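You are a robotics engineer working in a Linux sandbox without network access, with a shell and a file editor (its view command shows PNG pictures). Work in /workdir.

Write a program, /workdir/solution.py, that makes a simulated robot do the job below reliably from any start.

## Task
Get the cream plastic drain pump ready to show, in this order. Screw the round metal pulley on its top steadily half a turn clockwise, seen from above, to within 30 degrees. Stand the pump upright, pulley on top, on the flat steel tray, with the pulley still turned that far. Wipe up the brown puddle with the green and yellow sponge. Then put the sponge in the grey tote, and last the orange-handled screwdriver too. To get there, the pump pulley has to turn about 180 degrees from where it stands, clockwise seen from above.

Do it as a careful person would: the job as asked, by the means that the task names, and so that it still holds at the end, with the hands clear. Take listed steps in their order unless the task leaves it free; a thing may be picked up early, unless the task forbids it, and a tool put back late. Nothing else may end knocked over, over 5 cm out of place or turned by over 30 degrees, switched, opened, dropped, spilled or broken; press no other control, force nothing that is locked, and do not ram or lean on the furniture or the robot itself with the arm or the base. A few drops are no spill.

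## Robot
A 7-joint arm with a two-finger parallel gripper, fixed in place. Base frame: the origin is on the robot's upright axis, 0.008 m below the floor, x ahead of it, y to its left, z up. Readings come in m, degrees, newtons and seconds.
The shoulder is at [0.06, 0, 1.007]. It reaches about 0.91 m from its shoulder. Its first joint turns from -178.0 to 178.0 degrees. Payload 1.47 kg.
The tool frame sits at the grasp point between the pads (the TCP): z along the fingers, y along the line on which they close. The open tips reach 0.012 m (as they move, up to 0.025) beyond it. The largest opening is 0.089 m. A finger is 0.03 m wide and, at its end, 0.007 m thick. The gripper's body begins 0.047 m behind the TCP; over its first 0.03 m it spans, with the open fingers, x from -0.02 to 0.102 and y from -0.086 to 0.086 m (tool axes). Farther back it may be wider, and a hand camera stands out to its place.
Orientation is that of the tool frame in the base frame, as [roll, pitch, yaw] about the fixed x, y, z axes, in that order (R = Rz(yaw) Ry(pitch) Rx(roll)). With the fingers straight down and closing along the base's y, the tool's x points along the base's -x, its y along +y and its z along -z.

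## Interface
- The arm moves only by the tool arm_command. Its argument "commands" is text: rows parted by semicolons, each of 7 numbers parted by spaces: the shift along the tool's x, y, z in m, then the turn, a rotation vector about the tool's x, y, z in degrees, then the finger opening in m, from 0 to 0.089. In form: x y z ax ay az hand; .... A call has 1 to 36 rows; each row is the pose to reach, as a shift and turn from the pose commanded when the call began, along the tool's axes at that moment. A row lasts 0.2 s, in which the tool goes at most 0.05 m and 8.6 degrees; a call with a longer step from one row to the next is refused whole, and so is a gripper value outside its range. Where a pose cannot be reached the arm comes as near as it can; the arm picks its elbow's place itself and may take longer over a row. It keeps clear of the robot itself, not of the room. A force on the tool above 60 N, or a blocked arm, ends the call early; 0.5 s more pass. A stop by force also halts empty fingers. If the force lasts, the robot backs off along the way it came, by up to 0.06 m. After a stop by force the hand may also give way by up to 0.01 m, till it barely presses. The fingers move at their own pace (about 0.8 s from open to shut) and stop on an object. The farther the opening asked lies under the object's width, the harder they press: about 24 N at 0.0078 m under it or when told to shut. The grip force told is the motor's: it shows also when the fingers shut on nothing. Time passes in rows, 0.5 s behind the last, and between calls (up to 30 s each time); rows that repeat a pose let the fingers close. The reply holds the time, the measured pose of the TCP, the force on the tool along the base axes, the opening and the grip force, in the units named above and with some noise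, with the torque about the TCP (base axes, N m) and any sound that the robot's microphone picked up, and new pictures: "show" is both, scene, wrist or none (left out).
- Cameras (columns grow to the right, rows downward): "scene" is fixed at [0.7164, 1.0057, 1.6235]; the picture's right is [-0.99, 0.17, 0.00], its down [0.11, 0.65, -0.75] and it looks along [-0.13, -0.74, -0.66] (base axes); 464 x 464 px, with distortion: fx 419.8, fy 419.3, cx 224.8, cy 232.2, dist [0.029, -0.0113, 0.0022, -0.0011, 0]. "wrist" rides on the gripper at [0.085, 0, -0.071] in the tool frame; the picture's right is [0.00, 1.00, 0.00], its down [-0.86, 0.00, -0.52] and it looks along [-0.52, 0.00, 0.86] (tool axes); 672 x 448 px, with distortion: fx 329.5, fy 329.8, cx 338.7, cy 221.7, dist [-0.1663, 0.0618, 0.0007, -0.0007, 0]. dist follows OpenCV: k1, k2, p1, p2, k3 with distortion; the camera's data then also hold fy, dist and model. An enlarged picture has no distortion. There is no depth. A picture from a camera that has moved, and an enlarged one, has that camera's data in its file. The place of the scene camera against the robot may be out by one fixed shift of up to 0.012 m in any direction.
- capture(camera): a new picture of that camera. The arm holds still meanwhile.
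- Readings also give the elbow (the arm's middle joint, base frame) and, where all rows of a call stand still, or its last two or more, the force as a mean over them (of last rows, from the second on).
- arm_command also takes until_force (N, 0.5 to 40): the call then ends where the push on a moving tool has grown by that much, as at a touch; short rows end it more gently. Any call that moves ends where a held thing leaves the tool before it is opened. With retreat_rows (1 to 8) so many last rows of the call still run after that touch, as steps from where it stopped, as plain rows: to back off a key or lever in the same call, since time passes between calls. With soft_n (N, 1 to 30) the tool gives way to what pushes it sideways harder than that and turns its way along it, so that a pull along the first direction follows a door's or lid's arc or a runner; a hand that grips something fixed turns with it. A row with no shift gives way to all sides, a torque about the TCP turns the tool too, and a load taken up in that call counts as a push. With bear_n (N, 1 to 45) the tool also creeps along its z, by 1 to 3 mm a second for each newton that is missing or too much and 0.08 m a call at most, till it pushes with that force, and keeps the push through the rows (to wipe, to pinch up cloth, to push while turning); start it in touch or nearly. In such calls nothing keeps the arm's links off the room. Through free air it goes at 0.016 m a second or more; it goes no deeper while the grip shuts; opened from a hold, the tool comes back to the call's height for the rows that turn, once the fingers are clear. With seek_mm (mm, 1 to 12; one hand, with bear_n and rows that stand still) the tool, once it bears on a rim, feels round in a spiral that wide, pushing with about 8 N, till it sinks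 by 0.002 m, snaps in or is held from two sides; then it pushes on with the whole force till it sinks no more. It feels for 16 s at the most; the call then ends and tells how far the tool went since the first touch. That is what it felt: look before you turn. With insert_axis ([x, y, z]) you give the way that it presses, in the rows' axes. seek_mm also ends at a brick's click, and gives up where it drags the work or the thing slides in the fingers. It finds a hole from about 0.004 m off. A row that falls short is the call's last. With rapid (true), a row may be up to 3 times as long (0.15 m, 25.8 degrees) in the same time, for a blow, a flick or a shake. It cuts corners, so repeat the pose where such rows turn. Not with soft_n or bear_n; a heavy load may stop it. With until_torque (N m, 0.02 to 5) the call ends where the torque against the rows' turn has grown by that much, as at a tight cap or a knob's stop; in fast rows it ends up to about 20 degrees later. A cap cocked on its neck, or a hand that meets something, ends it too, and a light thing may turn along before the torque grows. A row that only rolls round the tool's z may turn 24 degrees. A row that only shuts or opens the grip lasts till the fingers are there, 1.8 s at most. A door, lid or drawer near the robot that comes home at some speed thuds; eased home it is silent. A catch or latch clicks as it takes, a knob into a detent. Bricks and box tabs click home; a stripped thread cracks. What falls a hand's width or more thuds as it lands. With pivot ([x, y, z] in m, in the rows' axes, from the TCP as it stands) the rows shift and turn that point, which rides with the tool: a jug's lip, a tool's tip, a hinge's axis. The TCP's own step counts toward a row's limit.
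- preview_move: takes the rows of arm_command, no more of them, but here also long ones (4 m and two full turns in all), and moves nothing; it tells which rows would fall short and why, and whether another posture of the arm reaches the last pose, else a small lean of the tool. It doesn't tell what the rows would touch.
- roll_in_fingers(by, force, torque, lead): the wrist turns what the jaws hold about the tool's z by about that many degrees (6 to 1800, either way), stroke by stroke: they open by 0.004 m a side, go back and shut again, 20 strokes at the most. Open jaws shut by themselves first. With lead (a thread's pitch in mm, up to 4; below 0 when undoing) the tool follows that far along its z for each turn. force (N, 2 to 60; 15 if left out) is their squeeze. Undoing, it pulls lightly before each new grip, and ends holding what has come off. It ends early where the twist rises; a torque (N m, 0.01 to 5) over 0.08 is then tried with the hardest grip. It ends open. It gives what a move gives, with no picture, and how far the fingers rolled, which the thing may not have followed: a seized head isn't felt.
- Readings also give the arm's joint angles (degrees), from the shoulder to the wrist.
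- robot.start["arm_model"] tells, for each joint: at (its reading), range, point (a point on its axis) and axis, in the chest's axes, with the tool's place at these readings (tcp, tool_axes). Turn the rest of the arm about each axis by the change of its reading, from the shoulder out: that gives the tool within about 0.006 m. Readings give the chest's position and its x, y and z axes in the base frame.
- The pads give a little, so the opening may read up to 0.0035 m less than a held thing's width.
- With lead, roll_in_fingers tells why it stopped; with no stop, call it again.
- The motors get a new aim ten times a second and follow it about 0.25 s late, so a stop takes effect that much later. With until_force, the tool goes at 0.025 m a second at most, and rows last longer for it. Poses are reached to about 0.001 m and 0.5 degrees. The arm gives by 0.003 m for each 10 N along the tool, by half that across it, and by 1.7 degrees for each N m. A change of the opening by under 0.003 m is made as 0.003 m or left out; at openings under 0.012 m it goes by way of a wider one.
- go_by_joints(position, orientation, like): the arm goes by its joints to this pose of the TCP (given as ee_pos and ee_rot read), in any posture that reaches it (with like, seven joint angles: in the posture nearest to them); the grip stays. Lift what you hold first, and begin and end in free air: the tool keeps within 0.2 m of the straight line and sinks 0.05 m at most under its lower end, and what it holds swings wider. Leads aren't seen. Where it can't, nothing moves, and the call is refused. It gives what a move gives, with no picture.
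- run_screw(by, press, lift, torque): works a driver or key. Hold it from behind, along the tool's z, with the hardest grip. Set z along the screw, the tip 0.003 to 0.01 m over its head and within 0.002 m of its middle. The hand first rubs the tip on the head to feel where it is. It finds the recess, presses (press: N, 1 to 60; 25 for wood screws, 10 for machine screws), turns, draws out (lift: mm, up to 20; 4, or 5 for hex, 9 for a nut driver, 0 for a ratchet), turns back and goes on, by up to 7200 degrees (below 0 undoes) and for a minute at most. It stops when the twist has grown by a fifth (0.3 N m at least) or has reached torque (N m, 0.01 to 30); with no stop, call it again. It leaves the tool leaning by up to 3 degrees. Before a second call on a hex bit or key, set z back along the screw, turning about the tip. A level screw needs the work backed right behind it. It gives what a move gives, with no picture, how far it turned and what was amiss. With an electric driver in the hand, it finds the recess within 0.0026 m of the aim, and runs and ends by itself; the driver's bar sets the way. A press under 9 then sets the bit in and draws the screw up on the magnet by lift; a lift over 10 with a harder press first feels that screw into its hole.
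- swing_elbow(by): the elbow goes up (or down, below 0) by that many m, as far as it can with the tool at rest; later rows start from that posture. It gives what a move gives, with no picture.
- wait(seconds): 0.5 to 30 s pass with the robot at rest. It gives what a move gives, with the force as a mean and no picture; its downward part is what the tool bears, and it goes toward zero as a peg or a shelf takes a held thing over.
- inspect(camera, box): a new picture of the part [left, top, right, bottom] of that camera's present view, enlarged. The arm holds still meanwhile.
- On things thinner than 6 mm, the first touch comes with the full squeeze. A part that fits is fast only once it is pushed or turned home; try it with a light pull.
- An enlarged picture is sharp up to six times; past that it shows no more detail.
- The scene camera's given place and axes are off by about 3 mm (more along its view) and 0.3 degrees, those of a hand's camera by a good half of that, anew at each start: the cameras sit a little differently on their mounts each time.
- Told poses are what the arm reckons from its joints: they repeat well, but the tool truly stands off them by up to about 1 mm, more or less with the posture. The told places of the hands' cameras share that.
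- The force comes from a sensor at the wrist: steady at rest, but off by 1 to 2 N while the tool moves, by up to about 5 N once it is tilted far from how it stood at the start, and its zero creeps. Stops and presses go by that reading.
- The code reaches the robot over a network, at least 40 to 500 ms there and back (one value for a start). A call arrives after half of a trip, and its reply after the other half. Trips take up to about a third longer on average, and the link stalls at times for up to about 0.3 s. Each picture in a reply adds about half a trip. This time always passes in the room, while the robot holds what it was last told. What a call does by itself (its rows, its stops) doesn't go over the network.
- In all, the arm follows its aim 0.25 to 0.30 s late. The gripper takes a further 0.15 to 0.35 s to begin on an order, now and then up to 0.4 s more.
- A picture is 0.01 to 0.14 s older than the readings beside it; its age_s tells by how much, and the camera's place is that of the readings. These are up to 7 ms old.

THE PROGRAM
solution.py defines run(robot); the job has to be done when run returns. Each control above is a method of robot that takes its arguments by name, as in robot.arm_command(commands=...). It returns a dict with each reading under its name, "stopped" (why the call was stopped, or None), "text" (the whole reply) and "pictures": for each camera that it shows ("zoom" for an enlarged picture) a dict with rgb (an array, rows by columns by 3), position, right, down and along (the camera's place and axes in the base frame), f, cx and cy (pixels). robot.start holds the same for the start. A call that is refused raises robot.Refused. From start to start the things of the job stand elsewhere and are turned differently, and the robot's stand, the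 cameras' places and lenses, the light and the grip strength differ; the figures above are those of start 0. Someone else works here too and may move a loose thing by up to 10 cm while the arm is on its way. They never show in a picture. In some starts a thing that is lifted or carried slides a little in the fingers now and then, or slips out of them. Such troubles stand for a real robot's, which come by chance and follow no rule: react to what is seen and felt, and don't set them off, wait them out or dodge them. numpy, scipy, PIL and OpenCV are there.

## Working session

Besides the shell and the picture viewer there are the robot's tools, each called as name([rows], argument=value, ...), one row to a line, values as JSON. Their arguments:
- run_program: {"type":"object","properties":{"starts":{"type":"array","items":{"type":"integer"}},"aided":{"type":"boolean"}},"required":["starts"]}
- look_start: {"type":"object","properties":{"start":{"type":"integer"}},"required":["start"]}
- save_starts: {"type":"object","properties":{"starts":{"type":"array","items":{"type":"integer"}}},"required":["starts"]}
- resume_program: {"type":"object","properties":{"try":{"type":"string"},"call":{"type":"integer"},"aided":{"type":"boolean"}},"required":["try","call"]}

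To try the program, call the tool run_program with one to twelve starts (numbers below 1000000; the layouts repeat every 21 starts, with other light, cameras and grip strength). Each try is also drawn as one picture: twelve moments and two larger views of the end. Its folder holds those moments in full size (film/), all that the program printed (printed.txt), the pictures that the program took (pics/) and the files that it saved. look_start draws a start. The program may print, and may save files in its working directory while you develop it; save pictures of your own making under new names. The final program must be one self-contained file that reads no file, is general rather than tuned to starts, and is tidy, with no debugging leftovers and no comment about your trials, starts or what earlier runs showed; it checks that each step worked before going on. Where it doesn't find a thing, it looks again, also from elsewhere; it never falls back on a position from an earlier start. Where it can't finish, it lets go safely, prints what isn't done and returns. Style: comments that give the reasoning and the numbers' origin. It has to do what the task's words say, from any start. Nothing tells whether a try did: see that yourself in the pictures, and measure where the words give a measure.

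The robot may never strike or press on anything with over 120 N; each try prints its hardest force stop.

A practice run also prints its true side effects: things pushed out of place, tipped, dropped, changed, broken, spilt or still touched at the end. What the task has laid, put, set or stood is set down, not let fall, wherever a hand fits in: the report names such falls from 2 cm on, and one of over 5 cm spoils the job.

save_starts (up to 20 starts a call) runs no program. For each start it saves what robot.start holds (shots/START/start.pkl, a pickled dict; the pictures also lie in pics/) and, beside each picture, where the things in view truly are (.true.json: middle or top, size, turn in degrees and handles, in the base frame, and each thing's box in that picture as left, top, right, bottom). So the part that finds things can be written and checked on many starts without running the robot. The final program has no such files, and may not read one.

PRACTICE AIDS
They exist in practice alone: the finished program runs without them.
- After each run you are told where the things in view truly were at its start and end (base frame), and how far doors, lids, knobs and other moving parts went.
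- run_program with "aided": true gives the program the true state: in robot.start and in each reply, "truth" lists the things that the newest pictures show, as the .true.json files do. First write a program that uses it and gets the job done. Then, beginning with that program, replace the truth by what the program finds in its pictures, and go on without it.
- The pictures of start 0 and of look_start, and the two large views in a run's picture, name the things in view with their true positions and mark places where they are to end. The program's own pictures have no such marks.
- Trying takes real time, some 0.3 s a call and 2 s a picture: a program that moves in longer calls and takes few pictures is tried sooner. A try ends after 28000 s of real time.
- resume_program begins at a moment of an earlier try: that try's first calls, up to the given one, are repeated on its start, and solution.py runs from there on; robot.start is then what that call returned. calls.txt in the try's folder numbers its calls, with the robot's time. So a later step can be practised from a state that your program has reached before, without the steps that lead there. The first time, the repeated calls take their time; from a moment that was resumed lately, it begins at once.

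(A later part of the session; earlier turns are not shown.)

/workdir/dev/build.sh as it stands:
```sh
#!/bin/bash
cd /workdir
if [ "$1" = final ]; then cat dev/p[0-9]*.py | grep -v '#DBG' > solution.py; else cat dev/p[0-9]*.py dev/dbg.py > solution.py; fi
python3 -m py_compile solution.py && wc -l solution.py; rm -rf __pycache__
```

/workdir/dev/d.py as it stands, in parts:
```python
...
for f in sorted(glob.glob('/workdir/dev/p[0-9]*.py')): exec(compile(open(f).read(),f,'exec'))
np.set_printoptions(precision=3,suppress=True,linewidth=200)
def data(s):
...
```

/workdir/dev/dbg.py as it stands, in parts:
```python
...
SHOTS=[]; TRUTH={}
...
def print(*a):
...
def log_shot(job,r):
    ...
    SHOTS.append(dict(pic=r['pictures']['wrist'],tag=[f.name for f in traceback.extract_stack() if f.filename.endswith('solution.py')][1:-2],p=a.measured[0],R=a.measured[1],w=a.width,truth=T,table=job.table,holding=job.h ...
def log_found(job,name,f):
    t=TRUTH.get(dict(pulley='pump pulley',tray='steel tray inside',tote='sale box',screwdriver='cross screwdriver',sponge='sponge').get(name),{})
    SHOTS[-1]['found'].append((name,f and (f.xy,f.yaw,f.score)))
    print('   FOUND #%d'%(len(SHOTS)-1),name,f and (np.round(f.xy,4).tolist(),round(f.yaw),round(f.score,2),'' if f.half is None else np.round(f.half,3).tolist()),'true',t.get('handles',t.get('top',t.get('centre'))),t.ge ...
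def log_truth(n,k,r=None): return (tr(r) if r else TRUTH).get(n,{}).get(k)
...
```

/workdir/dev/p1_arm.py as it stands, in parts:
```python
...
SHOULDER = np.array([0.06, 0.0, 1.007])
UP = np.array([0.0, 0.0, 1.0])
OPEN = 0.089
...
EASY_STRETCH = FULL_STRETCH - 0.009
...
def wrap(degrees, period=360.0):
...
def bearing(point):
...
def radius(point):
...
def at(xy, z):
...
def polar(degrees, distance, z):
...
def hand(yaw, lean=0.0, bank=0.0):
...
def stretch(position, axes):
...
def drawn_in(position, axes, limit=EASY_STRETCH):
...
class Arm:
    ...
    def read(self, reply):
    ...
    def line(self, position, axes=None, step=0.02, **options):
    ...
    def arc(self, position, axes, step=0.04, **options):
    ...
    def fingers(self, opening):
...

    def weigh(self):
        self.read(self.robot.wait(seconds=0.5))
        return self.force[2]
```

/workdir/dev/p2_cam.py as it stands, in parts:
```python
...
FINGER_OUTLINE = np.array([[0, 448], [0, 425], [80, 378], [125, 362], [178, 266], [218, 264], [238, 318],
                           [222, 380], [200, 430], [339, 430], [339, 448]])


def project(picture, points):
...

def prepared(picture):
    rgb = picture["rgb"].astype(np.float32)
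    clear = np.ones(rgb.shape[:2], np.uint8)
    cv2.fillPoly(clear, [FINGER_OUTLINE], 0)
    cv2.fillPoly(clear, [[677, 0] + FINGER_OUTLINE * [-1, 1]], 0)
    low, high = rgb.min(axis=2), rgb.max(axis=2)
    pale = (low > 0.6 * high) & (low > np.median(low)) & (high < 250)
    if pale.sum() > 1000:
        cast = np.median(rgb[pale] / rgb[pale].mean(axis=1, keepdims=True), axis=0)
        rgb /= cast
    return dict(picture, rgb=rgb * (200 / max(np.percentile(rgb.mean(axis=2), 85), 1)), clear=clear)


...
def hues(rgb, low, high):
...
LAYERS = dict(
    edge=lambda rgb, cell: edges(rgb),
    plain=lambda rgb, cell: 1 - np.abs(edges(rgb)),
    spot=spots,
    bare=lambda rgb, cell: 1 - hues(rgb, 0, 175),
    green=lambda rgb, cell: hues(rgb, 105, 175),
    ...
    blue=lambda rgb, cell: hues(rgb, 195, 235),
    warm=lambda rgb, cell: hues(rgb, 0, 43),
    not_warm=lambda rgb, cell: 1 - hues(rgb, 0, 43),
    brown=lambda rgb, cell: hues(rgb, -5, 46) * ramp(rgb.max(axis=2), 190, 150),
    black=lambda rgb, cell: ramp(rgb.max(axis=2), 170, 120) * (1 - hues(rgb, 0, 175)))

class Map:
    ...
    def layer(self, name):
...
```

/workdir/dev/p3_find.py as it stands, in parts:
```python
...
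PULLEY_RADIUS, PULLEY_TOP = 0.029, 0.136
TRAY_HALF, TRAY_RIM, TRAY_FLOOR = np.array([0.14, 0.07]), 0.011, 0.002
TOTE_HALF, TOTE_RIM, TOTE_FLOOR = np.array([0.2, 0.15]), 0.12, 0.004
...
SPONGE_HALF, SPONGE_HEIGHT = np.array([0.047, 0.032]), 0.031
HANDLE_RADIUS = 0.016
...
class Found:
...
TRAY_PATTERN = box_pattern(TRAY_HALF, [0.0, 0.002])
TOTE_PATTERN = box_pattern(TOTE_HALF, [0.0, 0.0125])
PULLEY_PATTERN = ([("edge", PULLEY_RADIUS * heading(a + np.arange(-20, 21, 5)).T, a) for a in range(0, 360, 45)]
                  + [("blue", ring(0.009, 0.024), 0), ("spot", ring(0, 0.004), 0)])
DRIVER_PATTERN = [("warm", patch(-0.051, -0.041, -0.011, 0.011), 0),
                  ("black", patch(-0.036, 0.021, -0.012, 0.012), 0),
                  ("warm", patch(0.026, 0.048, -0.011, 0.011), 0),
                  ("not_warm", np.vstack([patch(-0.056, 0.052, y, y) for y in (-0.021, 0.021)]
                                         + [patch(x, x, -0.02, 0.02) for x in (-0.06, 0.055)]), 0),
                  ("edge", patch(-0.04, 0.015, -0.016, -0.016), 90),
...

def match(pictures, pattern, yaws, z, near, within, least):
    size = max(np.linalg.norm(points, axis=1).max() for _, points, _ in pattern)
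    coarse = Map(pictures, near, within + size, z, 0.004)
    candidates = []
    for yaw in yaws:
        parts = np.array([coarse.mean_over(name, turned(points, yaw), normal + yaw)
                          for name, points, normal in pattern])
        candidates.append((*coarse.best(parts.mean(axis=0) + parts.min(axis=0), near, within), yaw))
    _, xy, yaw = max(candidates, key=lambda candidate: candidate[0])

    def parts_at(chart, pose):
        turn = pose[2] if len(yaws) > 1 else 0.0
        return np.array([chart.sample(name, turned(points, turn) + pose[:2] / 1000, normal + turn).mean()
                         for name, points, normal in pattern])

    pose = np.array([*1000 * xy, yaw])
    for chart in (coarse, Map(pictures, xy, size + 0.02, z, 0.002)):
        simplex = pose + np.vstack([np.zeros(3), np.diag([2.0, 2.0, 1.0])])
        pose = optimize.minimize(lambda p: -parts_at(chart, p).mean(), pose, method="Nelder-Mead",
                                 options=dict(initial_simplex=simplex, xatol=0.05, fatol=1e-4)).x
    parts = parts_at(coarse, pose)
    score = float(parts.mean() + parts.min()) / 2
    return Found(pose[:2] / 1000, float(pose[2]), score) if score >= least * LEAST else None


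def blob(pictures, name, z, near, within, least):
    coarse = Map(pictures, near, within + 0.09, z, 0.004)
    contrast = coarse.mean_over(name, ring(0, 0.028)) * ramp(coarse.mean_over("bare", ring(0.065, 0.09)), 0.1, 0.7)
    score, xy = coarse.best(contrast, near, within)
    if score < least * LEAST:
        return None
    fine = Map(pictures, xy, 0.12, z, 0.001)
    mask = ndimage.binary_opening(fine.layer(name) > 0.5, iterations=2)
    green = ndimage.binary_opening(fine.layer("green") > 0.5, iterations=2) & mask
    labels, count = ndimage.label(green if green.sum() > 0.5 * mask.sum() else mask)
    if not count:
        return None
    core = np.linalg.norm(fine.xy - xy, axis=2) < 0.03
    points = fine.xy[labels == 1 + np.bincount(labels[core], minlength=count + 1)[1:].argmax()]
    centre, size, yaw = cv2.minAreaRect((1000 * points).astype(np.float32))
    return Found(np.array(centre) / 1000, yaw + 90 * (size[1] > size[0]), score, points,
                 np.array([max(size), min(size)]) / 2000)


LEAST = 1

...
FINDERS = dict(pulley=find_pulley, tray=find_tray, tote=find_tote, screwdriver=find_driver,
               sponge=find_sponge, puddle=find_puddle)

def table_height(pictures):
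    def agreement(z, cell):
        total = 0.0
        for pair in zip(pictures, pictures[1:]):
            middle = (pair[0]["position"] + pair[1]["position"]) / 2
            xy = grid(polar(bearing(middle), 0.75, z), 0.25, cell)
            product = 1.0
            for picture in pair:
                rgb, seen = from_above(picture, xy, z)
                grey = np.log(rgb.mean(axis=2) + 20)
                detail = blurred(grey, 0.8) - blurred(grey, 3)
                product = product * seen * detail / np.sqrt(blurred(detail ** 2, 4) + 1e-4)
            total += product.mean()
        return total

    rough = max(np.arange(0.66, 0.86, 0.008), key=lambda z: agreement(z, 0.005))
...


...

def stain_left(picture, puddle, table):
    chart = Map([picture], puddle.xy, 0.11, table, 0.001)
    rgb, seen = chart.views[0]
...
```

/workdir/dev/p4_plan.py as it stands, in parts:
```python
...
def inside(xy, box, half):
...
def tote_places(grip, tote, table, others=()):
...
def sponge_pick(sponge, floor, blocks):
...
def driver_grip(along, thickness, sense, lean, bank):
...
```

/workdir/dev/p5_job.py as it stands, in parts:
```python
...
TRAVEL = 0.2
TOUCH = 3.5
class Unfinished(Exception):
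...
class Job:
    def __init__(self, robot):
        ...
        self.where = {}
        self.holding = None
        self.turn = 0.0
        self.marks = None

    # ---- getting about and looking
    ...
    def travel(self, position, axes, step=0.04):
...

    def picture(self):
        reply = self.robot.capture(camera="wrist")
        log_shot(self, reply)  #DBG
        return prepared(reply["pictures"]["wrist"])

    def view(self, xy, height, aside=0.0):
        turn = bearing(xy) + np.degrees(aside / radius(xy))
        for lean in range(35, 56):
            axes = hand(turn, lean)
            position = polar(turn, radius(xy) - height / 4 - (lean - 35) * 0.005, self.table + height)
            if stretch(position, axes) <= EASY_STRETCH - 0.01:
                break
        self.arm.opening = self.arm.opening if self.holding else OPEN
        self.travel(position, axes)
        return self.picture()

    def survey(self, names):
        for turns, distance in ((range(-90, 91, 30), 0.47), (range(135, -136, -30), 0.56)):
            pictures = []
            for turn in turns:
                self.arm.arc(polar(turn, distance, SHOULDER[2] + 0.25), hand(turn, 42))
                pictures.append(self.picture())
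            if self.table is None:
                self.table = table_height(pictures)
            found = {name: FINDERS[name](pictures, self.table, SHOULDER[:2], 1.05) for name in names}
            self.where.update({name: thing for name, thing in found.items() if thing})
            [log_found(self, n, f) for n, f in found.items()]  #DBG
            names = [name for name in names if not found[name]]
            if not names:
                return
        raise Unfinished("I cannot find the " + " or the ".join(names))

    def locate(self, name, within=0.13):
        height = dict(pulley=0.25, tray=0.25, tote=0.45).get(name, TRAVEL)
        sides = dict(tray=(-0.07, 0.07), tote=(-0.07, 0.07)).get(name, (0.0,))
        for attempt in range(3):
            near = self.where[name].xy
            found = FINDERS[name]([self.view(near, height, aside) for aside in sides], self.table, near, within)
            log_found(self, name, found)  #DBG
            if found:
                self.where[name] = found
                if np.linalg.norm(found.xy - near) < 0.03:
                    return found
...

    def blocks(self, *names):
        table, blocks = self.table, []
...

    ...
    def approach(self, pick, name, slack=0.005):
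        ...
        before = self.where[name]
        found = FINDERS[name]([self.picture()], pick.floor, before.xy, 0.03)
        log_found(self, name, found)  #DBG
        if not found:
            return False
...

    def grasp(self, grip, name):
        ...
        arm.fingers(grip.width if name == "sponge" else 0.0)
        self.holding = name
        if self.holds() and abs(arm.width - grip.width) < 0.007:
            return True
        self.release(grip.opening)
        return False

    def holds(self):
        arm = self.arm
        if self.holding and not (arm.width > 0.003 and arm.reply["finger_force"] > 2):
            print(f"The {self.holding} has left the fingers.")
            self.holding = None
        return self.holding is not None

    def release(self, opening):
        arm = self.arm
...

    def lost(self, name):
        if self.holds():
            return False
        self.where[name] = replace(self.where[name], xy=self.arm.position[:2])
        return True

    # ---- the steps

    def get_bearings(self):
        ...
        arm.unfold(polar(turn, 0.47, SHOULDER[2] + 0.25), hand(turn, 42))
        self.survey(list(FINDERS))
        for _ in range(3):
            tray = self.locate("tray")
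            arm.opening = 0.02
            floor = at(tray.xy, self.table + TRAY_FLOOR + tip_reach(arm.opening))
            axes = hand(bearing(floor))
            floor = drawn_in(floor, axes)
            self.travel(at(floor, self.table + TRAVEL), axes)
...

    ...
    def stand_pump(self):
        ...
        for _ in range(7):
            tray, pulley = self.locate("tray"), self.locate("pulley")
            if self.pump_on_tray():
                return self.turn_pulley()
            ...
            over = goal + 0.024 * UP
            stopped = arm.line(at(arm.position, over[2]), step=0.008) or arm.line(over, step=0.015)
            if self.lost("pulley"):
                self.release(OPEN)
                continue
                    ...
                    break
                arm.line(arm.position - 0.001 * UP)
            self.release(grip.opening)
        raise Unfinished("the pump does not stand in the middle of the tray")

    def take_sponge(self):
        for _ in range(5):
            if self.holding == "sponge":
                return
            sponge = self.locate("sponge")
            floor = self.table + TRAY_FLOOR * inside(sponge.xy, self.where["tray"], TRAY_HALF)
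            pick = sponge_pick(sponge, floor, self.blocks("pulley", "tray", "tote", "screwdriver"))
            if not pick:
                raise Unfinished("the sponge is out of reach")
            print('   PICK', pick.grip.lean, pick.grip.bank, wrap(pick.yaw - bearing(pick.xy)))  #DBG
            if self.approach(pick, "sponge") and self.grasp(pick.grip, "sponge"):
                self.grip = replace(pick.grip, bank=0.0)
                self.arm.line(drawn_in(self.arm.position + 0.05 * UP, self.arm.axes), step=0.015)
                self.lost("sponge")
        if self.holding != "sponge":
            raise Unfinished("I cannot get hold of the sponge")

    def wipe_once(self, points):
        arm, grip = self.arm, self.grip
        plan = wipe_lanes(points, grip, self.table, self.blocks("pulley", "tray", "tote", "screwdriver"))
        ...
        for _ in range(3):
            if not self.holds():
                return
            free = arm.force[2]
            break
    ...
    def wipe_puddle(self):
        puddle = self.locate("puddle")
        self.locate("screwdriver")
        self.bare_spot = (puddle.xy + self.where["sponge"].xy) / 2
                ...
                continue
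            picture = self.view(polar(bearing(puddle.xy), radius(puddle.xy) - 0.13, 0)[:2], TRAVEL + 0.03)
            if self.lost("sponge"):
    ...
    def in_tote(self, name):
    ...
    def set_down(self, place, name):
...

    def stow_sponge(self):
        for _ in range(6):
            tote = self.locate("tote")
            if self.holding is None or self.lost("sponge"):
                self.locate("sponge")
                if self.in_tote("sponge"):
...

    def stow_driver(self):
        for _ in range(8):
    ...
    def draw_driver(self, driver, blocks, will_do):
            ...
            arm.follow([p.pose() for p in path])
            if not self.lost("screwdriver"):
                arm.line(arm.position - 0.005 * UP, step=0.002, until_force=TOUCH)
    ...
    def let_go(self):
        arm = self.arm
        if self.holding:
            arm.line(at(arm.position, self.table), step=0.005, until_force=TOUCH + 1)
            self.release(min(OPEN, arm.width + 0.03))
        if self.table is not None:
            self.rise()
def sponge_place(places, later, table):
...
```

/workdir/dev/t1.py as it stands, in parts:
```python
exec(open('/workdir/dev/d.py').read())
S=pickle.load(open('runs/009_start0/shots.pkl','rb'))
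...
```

View /workdir/view/a.png

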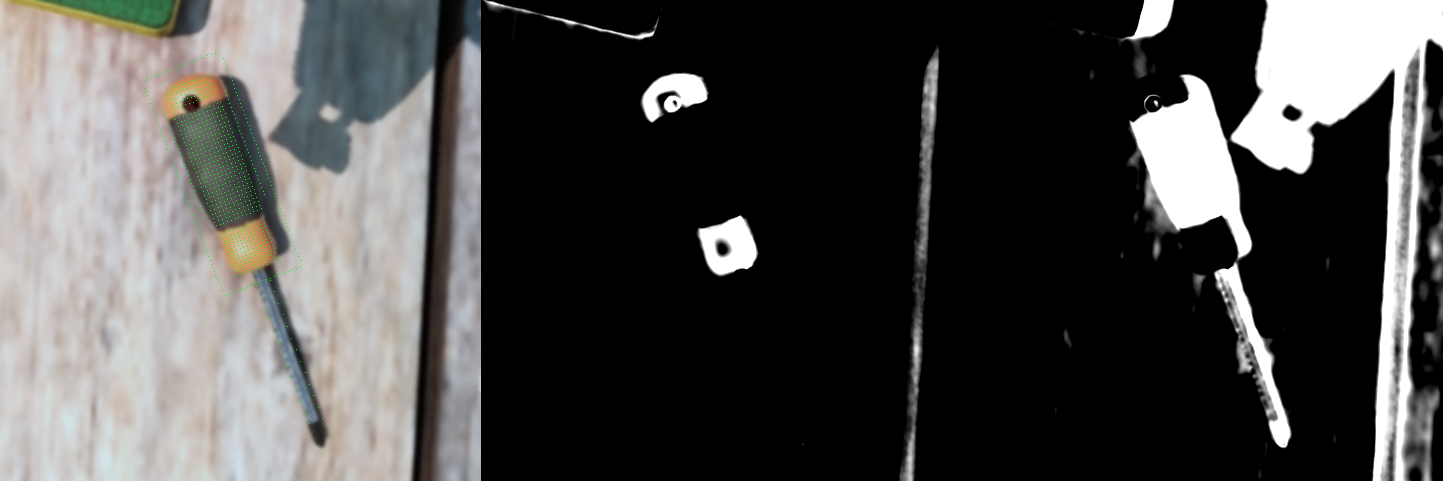

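```bash
cd /workdir && python3 - <<'E'
import re
def sub(f,a,b,n=1):
    s=open(f).read(); assert s.count(a)>=1,(f,a); open(f,'w').write(s.replace(a,b) if n==0 else s.replace(a,b,n))
f='dev/p2_cam.py'
sub(f,"""[339, 430], [339, 448]])
""","""[339, 430], [339, 448]])
LADEN_OUTLINE = np.array([[30, 448], [165, 350], [215, 255], [240, 255], [240, 0], [339, 0], [339, 448]])
""")
sub(f,"def prepared(picture):","def prepared(picture, laden=False):")
sub(f,"""    cv2.fillPoly(clear, [FINGER_OUTLINE], 0)
    cv2.fillPoly(clear, [[677, 0] + FINGER_OUTLINE * [-1, 1]], 0)
""","""    left = LADEN_OUTLINE if laden else FINGER_OUTLINE
    for side in (left, [677, 0] + left * [-1, 1]):
        cv2.fillPoly(clear, [side], 0)
""")
sub(f,"hues(rgb, 0, 43)","hues(rgb, 0, 50)",0)
sub(f,"    black=lambda","    wet=lambda rgb, cell: LAYERS[\"brown\"](rgb, cell) * (rgb.min(axis=2) < 0.6 * rgb.max(axis=2)),\n    black=lambda")
f='dev/p3_find.py'
s=open(f).read()
a=s.index("    pose = np.array([*1000 * xy, yaw])"); b=s.index("def blob")
s=s[:a]+'''    fine, simplex = Map(pictures, xy, size + 0.02, z, 0.002), np.vstack([np.zeros(3), np.diag([2.0, 2.0, 1.0])])
    fits = [optimize.minimize(lambda pose: -parts_at(fine, pose).mean(), seed, method="Nelder-Mead",
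                              options=dict(initial_simplex=seed + simplex, xatol=0.1, fatol=3e-4))
            for seed in np.array([*1000 * xy, yaw]) + [(0, 0, 0), (4, 4, 0), (4, -4, 0), (-4, 4, 0), (-4, -4, 0)]]
    pose = min(fits, key=lambda fit: fit.fun).x
    parts = parts_at(coarse, pose)
    return Found(pose[:2] / 1000, float(pose[2]), float(parts.mean() + parts.min()) / 2)


'''+s[b:]
s=s.replace("yaws, z, near, within, least)","yaws, z, near, within)").replace("name, z, near, within, least)","name, z, near, within)")
s=s.replace("""    if score < least * LEAST:
        return None
""","").replace("""    if not count:
        return None
""","""    if not count:
        return Found(xy, 0.0, 0.0)
""")
a=s.index("LEAST = 1"); b=s.index("def table_height")
s=s[:a]+'''THINGS = dict(pulley=(match, (PULLEY_PATTERN, [0]), PULLEY_TOP, 0.3),
              tray=(match, (TRAY_PATTERN, range(0, 180, 3)), TRAY_RIM - 0.002, 0.4),
              tote=(match, (TOTE_PATTERN, range(0, 180, 2)), TOTE_RIM, 0.33),
              screwdriver=(match, (DRIVER_PATTERN, range(0, 360, 5)), HANDLE_RADIUS, 0.5),
              sponge=(blob, ("sponge",), SPONGE_HEIGHT - 0.002, 0.45),
              puddle=(blob, ("brown",), 0.0, 0.45))


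def find(name, pictures, floor, near, within, demand=1.0):
    method, looks, height, least = THINGS[name]
    found = method(pictures, *looks, floor + height, near, within)
    log_found(name, found, found.score >= demand * least)  #DBG
    return found if found.score >= demand * least else None


'''+s[b:]
a=s.index("def stain_left")
s=s[:a]+'''def stain_left(pictures, puddle, table):
    chart = Map(pictures, puddle.xy, 0.11, table, 0.001)
    index = np.clip(np.round((puddle.points - chart.xy[0, 0]) / chart.cell).astype(int), 0, len(chart.xy) - 1)
    dry = np.ones(chart.count.shape, bool)
    dry[index[:, 1], index[:, 0]] = False
    near = ndimage.distance_transform_edt(dry) * chart.cell < 0.02
    print('   unseen', (~dry & (chart.count == 0)).sum())  #DBG
    return chart.xy[ndimage.binary_opening(near & (chart.layer("wet") > 0.5))]
'''
open(f,'w').write(s)

f='dev/p5_job.py'
s=open(f).read()
s=s.replace("        self.holding = None\n        self.turn","        self.holding = None\n        self.pick = None\n        self.bare_spot = None\n        self.turn")
a=s.index("    def picture(self)"); b=s.index("    def blocks(")
s=s[:a]+'''    def picture(self):
        reply = self.robot.capture(camera="wrist")
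        log_shot(self, reply)  #DBG
        return prepared(reply["pictures"]["wrist"], laden=self.holding is not None)

    def view(self, xy, height, aside=0.0, bank=0.0):
        turn = bearing(xy) + np.degrees(aside / radius(xy))
        for lean in range(35, 56):
            axes = hand(turn, lean, bank)
            position = polar(turn, radius(xy) - height / 4 - (lean - 35) * 0.005, self.table + height)
            if stretch(position, axes) <= EASY_STRETCH - 0.01:
                break
        self.arm.opening = self.arm.opening if self.holding else OPEN
        self.travel(position, axes)
        return self.picture()

    def views_past_load(self, xy, height):
        return [self.view(xy, height, bank=bank) for bank in (20, -20) if self.holds()]

    def survey(self, names):
        for turns, distance in ((range(-90, 91, 30), 0.47), (range(135, -136, -30), 0.56)):
            pictures = []
            for turn in turns:
                self.arm.arc(polar(turn, distance, SHOULDER[2] + 0.25), hand(turn, 42))
                pictures.append(self.picture())
            if self.table is None:
                self.table = table_height(pictures)
            found = {name: find(name, pictures, self.table, SHOULDER[:2], 1.05) for name in names}
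            self.where.update({name: thing for name, thing in found.items() if thing})
            names = [name for name in names if not found[name]]
            if not names:
                return
        raise Unfinished("I cannot find the " + " or the ".join(names))

    def locate(self, name, demand=1.0):
        height = dict(pulley=0.25, tray=0.25, tote=0.45).get(name, TRAVEL)
        sides = dict(tray=(-0.07, 0.07), tote=(-0.07, 0.07)).get(name, (0.0,))
        for attempt in range(4):
            near = self.where[name].xy
            found = find(name, [self.view(near, height, aside) for aside in sides], self.table, near, 0.13, demand)
            if found:
                self.where[name] = found
                if np.linalg.norm(found.xy - near) < 0.03:
                    return found
                continue
            pictures = [self.view(near, 0.42, aside) for aside in (-0.15, 0.15)]
            found = find(name, pictures, self.table, near, 0.3)
            if found and attempt < 2:
                self.where[name] = found
            else:
                self.survey([name])
        raise Unfinished(f"I cannot make out the {name} from close by")

'''+s[b:]
s=s.replace('''        found = FINDERS[name]([self.picture()], pick.floor, before.xy, 0.03)
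        log_found(self, name, found)  #DBG
''','''        found = find(name, [self.picture()], pick.floor, before.xy, 0.03)
''')
s=s.replace("self.survey(list(FINDERS))","self.survey(list(THINGS))")
s=s.replace('''        self.where[name] = found
        if np.linalg.norm(found.xy - before.xy) > 0.012''','''        self.where[name], self.pick = found, pick
        if np.linalg.norm(found.xy - before.xy) > 0.012''')
a=s.index("    def holds(self)"); b=s.index("    def release(")
s=s[:a]+'''    def holds(self):
        if self.holding and not self.arm.grips():
            print(f"The {self.holding} has slipped out of the fingers.")
            self.where[self.holding] = replace(self.where[self.holding], xy=self.arm.position[:2])
            self.holding = None
        return self.holding is not None

'''+s[b:]
s=s.replace('''        self.holding = name
        if self.holds() and abs(arm.width - grip.width) < 0.007:
            return True
''','''        if arm.grips() and abs(arm.width - grip.width) < 0.007:
            self.holding = name
            return True
''')
a=s.index("    def lost(self"); b=s.index("    # ---- the steps")
s=s[:a]+s[b:]
s=re.sub(r'if self\.lost\([^)]*\):','if not self.holds():',s)
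s=s.replace('if not self.lost("screwdriver"):','if self.holds():')
s=s.replace('''            tray, pulley = self.locate("tray"), self.locate("pulley")
''','''            covered = np.linalg.norm(self.where["pulley"].xy - self.where["tray"].xy) < 0.15
            tray, pulley = self.locate("tray", 0.7 if covered else 1.0), self.locate("pulley")
''')
s=s.replace('''                arm.line(arm.position - 0.001 * UP)
            self.release(grip.opening)
''','''                arm.line(arm.position - 0.001 * UP)
            self.where["pulley"] = replace(pulley, xy=tray.xy + (arm.position - goal)[:2])
            self.release(grip.opening)
''')
s=s.replace('''arm.line(over, step=0.015)
''','''arm.line(over, step=0.015)
            find("tray", [self.picture()], self.table, tray.xy, 0.13)  #DBG
''')
a=s.index("    def take_sponge"); b=s.index("    def wipe_once")
s=s[:a]+'''    def take_sponge(self):
        for _ in range(6):
            if self.holds():
                return
            sponge = self.locate("sponge")
            floor = self.table + TRAY_FLOOR * inside(sponge.xy, self.where["tray"], TRAY_HALF)
            pick = sponge_pick(sponge, floor, self.blocks("pulley", "tray", "tote", "screwdriver"))
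            if not pick:
                raise Unfinished("the sponge is out of reach")
            print('   PICK', pick.grip.lean, pick.grip.bank, wrap(pick.yaw - bearing(pick.xy)))  #DBG
            if self.approach(pick, "sponge") and self.grasp(pick.grip, "sponge"):
                self.arm.line(drawn_in(self.arm.position + 0.05 * UP, self.arm.axes), step=0.015)
        raise Unfinished("I cannot get hold of the sponge")

'''+s[b:]
s=s.replace("arm, grip = self.arm, self.grip","arm, grip = self.arm, replace(self.pick.grip, bank=0.0)")
s=s.replace('''        for _ in range(3):
            if not self.holds():
                return
            free = arm.force[2]
            break
''','''        if not self.holds():
            return
''')
s=s.replace('''        puddle = self.locate("puddle")
''','''        self.locate("tote")
        puddle = self.locate("puddle")
''')
s=s.replace('''picture = self.view(polar(bearing(puddle.xy), radius(puddle.xy) - 0.13, 0)[:2], TRAVEL + 0.03)''','''pictures = self.views_past_load(puddle.xy, TRAVEL)''').replace("stain_left(picture, ","stain_left(pictures, ")
a=s.index("    def stow_sponge"); b=s.index("    def stow_driver")
s=s[:a]+'''    def check_tote(self):
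        known = self.where["tote"]
        pictures = self.views_past_load(known.xy, 0.35)
        found = self.holds() and find("tote", pictures, self.table, known.xy, 0.13)
        if found and (np.linalg.norm(found.xy - known.xy) > 0.015 or abs(wrap(found.yaw - known.yaw, 180)) > 3):
            self.where["tote"] = found

    def stow_sponge(self):
        for _ in range(6):
            if not self.holds():
                self.locate("tote")
                self.locate("sponge")
                if self.in_tote("sponge"):
                    return
                self.take_sponge()
            self.check_tote()
            if not self.holds():
                continue
            tote = self.where["tote"]
            places = tote_places(self.pick.grip, tote, self.table)
            if not places:
                raise Unfinished("the tote is out of reach")
            later = tote_places(driver_grip(0.0, 0.032, 1, 30, 0), tote, self.table)
            place = sponge_place(places, later, self.table)
            print('   PLACE', place.xy, wrap(place.yaw - bearing(place.xy)), place.gap)  #DBG
            self.set_down(place, "sponge")
        raise Unfinished("the sponge is not in the tote")

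'''+s[b:]
s=s.replace('''        if self.holding:
            arm.line(at(arm.position, self.table), step=0.005, until_force=TOUCH + 1)
            self.release(min(OPEN, arm.width + 0.03))
''','''        if self.holds():
            self.set_down(self.pick, self.holding)
''')
open(f,'w').write(s)
sub('dev/p1_arm.py',"    def weigh(self):","""    def grips(self):
        return self.width > 0.003 and self.reply["finger_force"] > 2

    def weigh(self):""")
f='dev/dbg.py'
sub(f,"def log_found(job,name,f):","def log_found(name,f,ok):")
sub(f,"print('   FOUND #%d'%(len(SHOTS)-1)","print(('   FOUND #%d' if ok else '   MISSED #%d')%(len(SHOTS)-1)")
sub('dev/d.py',"np.set_print","log_found=lambda *a:None\nnp.set_print")
E
dev/build.sh
```

```text
1132 solution.py
```

run_program(starts=[0,18,14,5], aided=true)

```text
start 0: the program ran to its end; ended at 333 s after 195 calls; force stops 0; side effects: sponge was laid on the spill, not wiped over it; picture: runs/010_start0/film.png
truly, at the start (base frame, m): pump pulley middle [0.834, 0.139, 0.892], turned to 0.0 degrees (shut 0.0, open 360.0); drain pump middle [0.845, 0.154, 0.823], turned 93.0 degrees; steel tray inside top [0.618, 0.031, 0.77], turned -177.0 degrees; sponge middle [0.545, 0.387, 0.784]; sale box top [0.758, -0.312, 0.772], turned -172.0 degrees; cross screwdriver middle [0.627, 0.547, 0.783], turned 70.0 degrees
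truly, at the end (base frame, m): pump pulley middle [0.62, 0.028, 0.894], turned to -177.7 degrees (shut 0.0, open 360.0); drain pump middle [0.631, 0.043, 0.825], turned 93.0 degrees; sponge middle [0.545, 0.387, 0.784]; cross screwdriver middle [0.627, 0.547, 0.783], turned 70.0 degrees
truly, parts that move: pump pulley turns from 0 (shut) to 360 (open) degrees: 0 at the start, -177.7 to 0 on the way, -177.7 at the end; fifty cent push bar slides from 0 (shut) to 58 (open) mm: -0 at the start, -0 to -0 on the way, -0 at the end; seventy-five cent push bar slides from 0 (shut) to 58 (open) mm: -0 at the start, -0 to -0 on the way, -0 at the end; caster stem turns from 0 (shut) to 360 (open) degrees: -0 at the start, -0 to -0 on the way, -0 at the end
The pulley has slipped out of the fingers.
The pulley has slipped out of the fingers.
Stopped: I cannot get hold of the sponge. Not done: wipe up the puddle; put the sponge in the tote; put the screwdriver in the tote.

start 18: the program ran to its end; ended at 397 s after 214 calls; force stops 0; side effects: none; picture: runs/010_start18/film.png
truly, at the start (base frame, m): pump pulley middle [0.765, -0.463, 0.884], turned to 0.0 degrees (shut 0.0, open 360.0); drain pump middle [0.784, -0.461, 0.814], turned 49.0 degrees; steel tray inside top [0.54, -0.378, 0.761], turned 122.0 degrees; sponge middle [0.652, -0.135, 0.776]; cross screwdriver middle [0.927, 0.024, 0.775], turned -84.0 degrees
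truly, at the end (base frame, m): pump pulley middle [0.538, -0.381, 0.886], turned to -173.5 degrees (shut 0.0, open 360.0); drain pump middle [0.557, -0.38, 0.816], turned 43.0 degrees; sponge middle [0.396, -0.765, 0.78]; sale box top [0.468, -0.756, 0.763], turned 139.0 degrees; cross screwdriver middle [0.47, -0.702, 0.779], turned 118.0 degrees; sale box middle [0.468, -0.756, 0.819], turned 139.0 degrees; caster stem middle [0.693, -0.846, 0.79], turned to -0.0 degrees (shut 0.0, open 360.0); swivel caster middle [0.749, -0.879, 0.789], turned 53.0 degrees; swivel caster middle [0.672, -0.981, 0.789], turned 51.0 degrees; fifty cent coin slide middle [0.806, -0.686, 0.791], turned 47.0 degrees; steel tray middle [0.54, -0.378, 0.765], turned 122.0 degrees; caster wheel middle [0.792, -0.881, 0.789], turned to 0.0 degrees (shut 0.0, open 360.0); fifty cent push bar middle [0.835, -0.712, 0.779], slid to -0.0 (shut 0.0, open 0.058); caster wheel middle [0.684, -1.022, 0.789], turned to -0.0 degrees (shut 0.0, open 360.0); caster stem middle [0.768, -0.971, 0.79], turned to 0.0 degrees (shut 0.0, open 360.0)
truly, parts that move: pump pulley turns from 0 (shut) to 360 (open) degrees: 0 at the start, -173.5 to 0 on the way, -173.5 at the end; seventy-five cent push bar slides from 0 (shut) to 58 (open) mm: -0 at the start, -0 to -0 on the way, -0 at the end; fifty cent push bar slides from 0 (shut) to 58 (open) mm: -0 at the start, -0 to -0 on the way, -0 at the end; caster stem turns from 0 (shut) to 360 (open) degrees: -0 at the start, -0 to -0 on the way, -0 at the end; caster stem turns from 0 (shut) to 360 (open) degrees: 0 at the start, 0 to 0 on the way, 0 at the end; caster stem turns from 0 (shut) to 360 (open) degrees: -0 at the start, -0 to -0 on the way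, -0 at the end; caster wheel turns from 0 (shut) to 360 (open) degrees: -0 at the start, -0 to -0 on the way, -0 at the end; caster wheel turns from 0 (shut) to 360 (open) degrees: -0 at the start, -0 to -0 on the way, -0 at the end
The pulley has slipped out of the fingers.

start 14: the program ran to its end; ended at 310 s after 156 calls; force stops 0; side effects: none; picture: runs/010_start14/film.png
truly, at the start (base frame, m): pump pulley middle [0.557, 0.682, 0.886], turned to 0.0 degrees (shut 0.0, open 360.0); drain pump middle [0.553, 0.7, 0.817], turned 142.0 degrees; steel tray inside top [0.494, 0.448, 0.764], turned -128.0 degrees; sponge middle [0.295, 0.568, 0.778]; sale box top [0.862, 0.398, 0.766], turned -128.0 degrees; cross screwdriver middle [0.091, 0.777, 0.777], turned 41.0 degrees
truly, at the end (base frame, m): pump pulley middle [0.495, 0.449, 0.888], turned to -173.0 degrees (shut 0.0, open 360.0); drain pump middle [0.494, 0.468, 0.819], turned 134.0 degrees; sponge middle [0.815, 0.328, 0.782]; sale box top [0.862, 0.398, 0.766], turned -128.0 degrees; cross screwdriver middle [0.865, 0.446, 0.781], turned 37.0 degrees; sale box middle [0.862, 0.398, 0.822], turned -128.0 degrees; caster stem middle [0.942, 0.627, 0.792], turned to -0.0 degrees (shut 0.0, open 360.0); steel tray middle [0.495, 0.449, 0.767], turned -128.0 degrees; swivel caster middle [0.973, 0.685, 0.792], turned 145.0 degrees; fifty cent coin slide middle [0.777, 0.733, 0.794], turned 140.0 degrees; swivel caster middle [1.078, 0.612, 0.792], turned 144.0 degrees; fifty cent push bar middle [0.801, 0.762, 0.781], slid to -0.0 (shut 0.0, open 0.058); caster wheel middle [0.973, 0.728, 0.792], turned to 0.0 degrees (shut 0.0, open 360.0); caster wheel middle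 [1.119, 0.626, 0.792], turned to -0.0 degrees (shut 0.0, open 360.0)
truly, parts that move: pump pulley turns from 0 (shut) to 360 (open) degrees: 0 at the start, -173 to 0.2 on the way, -173 at the end; fifty cent push bar slides from 0 (shut) to 58 (open) mm: -0 at the start, -0 to -0 on the way, -0 at the end; seventy-five cent push bar slides from 0 (shut) to 58 (open) mm: -0 at the start, -0 to -0 on the way, -0 at the end; caster stem turns from 0 (shut) to 360 (open) degrees: -0 at the start, -0 to -0 on the way, -0 at the end; caster stem turns from 0 (shut) to 360 (open) degrees: 0 at the start, 0 to 0 on the way, 0 at the end; caster wheel turns from 0 (shut) to 360 (open) degrees: -0 at the start, -0 to -0 on the way, -0 at the end; caster wheel turns from 0 (shut) to 360 (open) degrees: 0 at the start, 0 to 0 on the way, 0 at the end; caster stem turns from 0 (shut) to 360 (open) degrees: -0 at the start, -0 to -0 on the way, -0 at the end

start 5: the program ran to its end; ended at 376 s after 166 calls; force stops 0; side effects: none; picture: runs/010_start5/film.png
truly, at the start (base frame, m): pump pulley middle [0.877, -0.011, 0.891], turned to 0.0 degrees (shut 0.0, open 360.0); drain pump middle [0.891, 0.002, 0.821], turned 86.0 degrees; steel tray inside top [0.698, -0.069, 0.768], turned 171.0 degrees; sponge middle [0.611, 0.158, 0.782]; sale box top [0.69, -0.455, 0.77], turned 153.0 degrees; cross screwdriver middle [0.632, 0.352, 0.781], turned -118.0 degrees
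truly, at the end (base frame, m): pump pulley middle [0.699, -0.069, 0.893], turned to -181.8 degrees (shut 0.0, open 360.0); drain pump middle [0.714, -0.058, 0.823], turned 79.0 degrees; steel tray inside top [0.698, -0.069, 0.768], turned 171.0 degrees; sponge middle [0.726, -0.498, 0.786]; sale box top [0.69, -0.455, 0.77], turned 153.0 degrees; cross screwdriver middle [0.599, -0.433, 0.785], turned -156.0 degrees; sale box middle [0.69, -0.455, 0.826], turned 153.0 degrees; steel tray middle [0.698, -0.069, 0.772], turned 171.0 degrees
truly, parts that move: pump pulley turns from 0 (shut) to 360 (open) degrees: 0 at the start, -181.8 to 0.1 on the way, -181.8 at the end; seventy-five cent push bar slides from 0 (shut) to 58 (open) mm: -0 at the start, -0 to -0 on the way, -0 at the end; fifty cent push bar slides from 0 (shut) to 58 (open) mm: -0 at the start, -0 to -0 on the way, -0 at the end; caster stem turns from 0 (shut) to 360 (open) degrees: -0 at the start, -0 to -0 on the way, -0 at the end; caster stem turns from 0 (shut) to 360 (open) degrees: 0 at the start, 0 to 0 on the way, 0 at the end; caster stem turns from 0 (shut) to 360 (open) degrees: -0 at the start, -0 to -0 on the way, -0 at the end
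```

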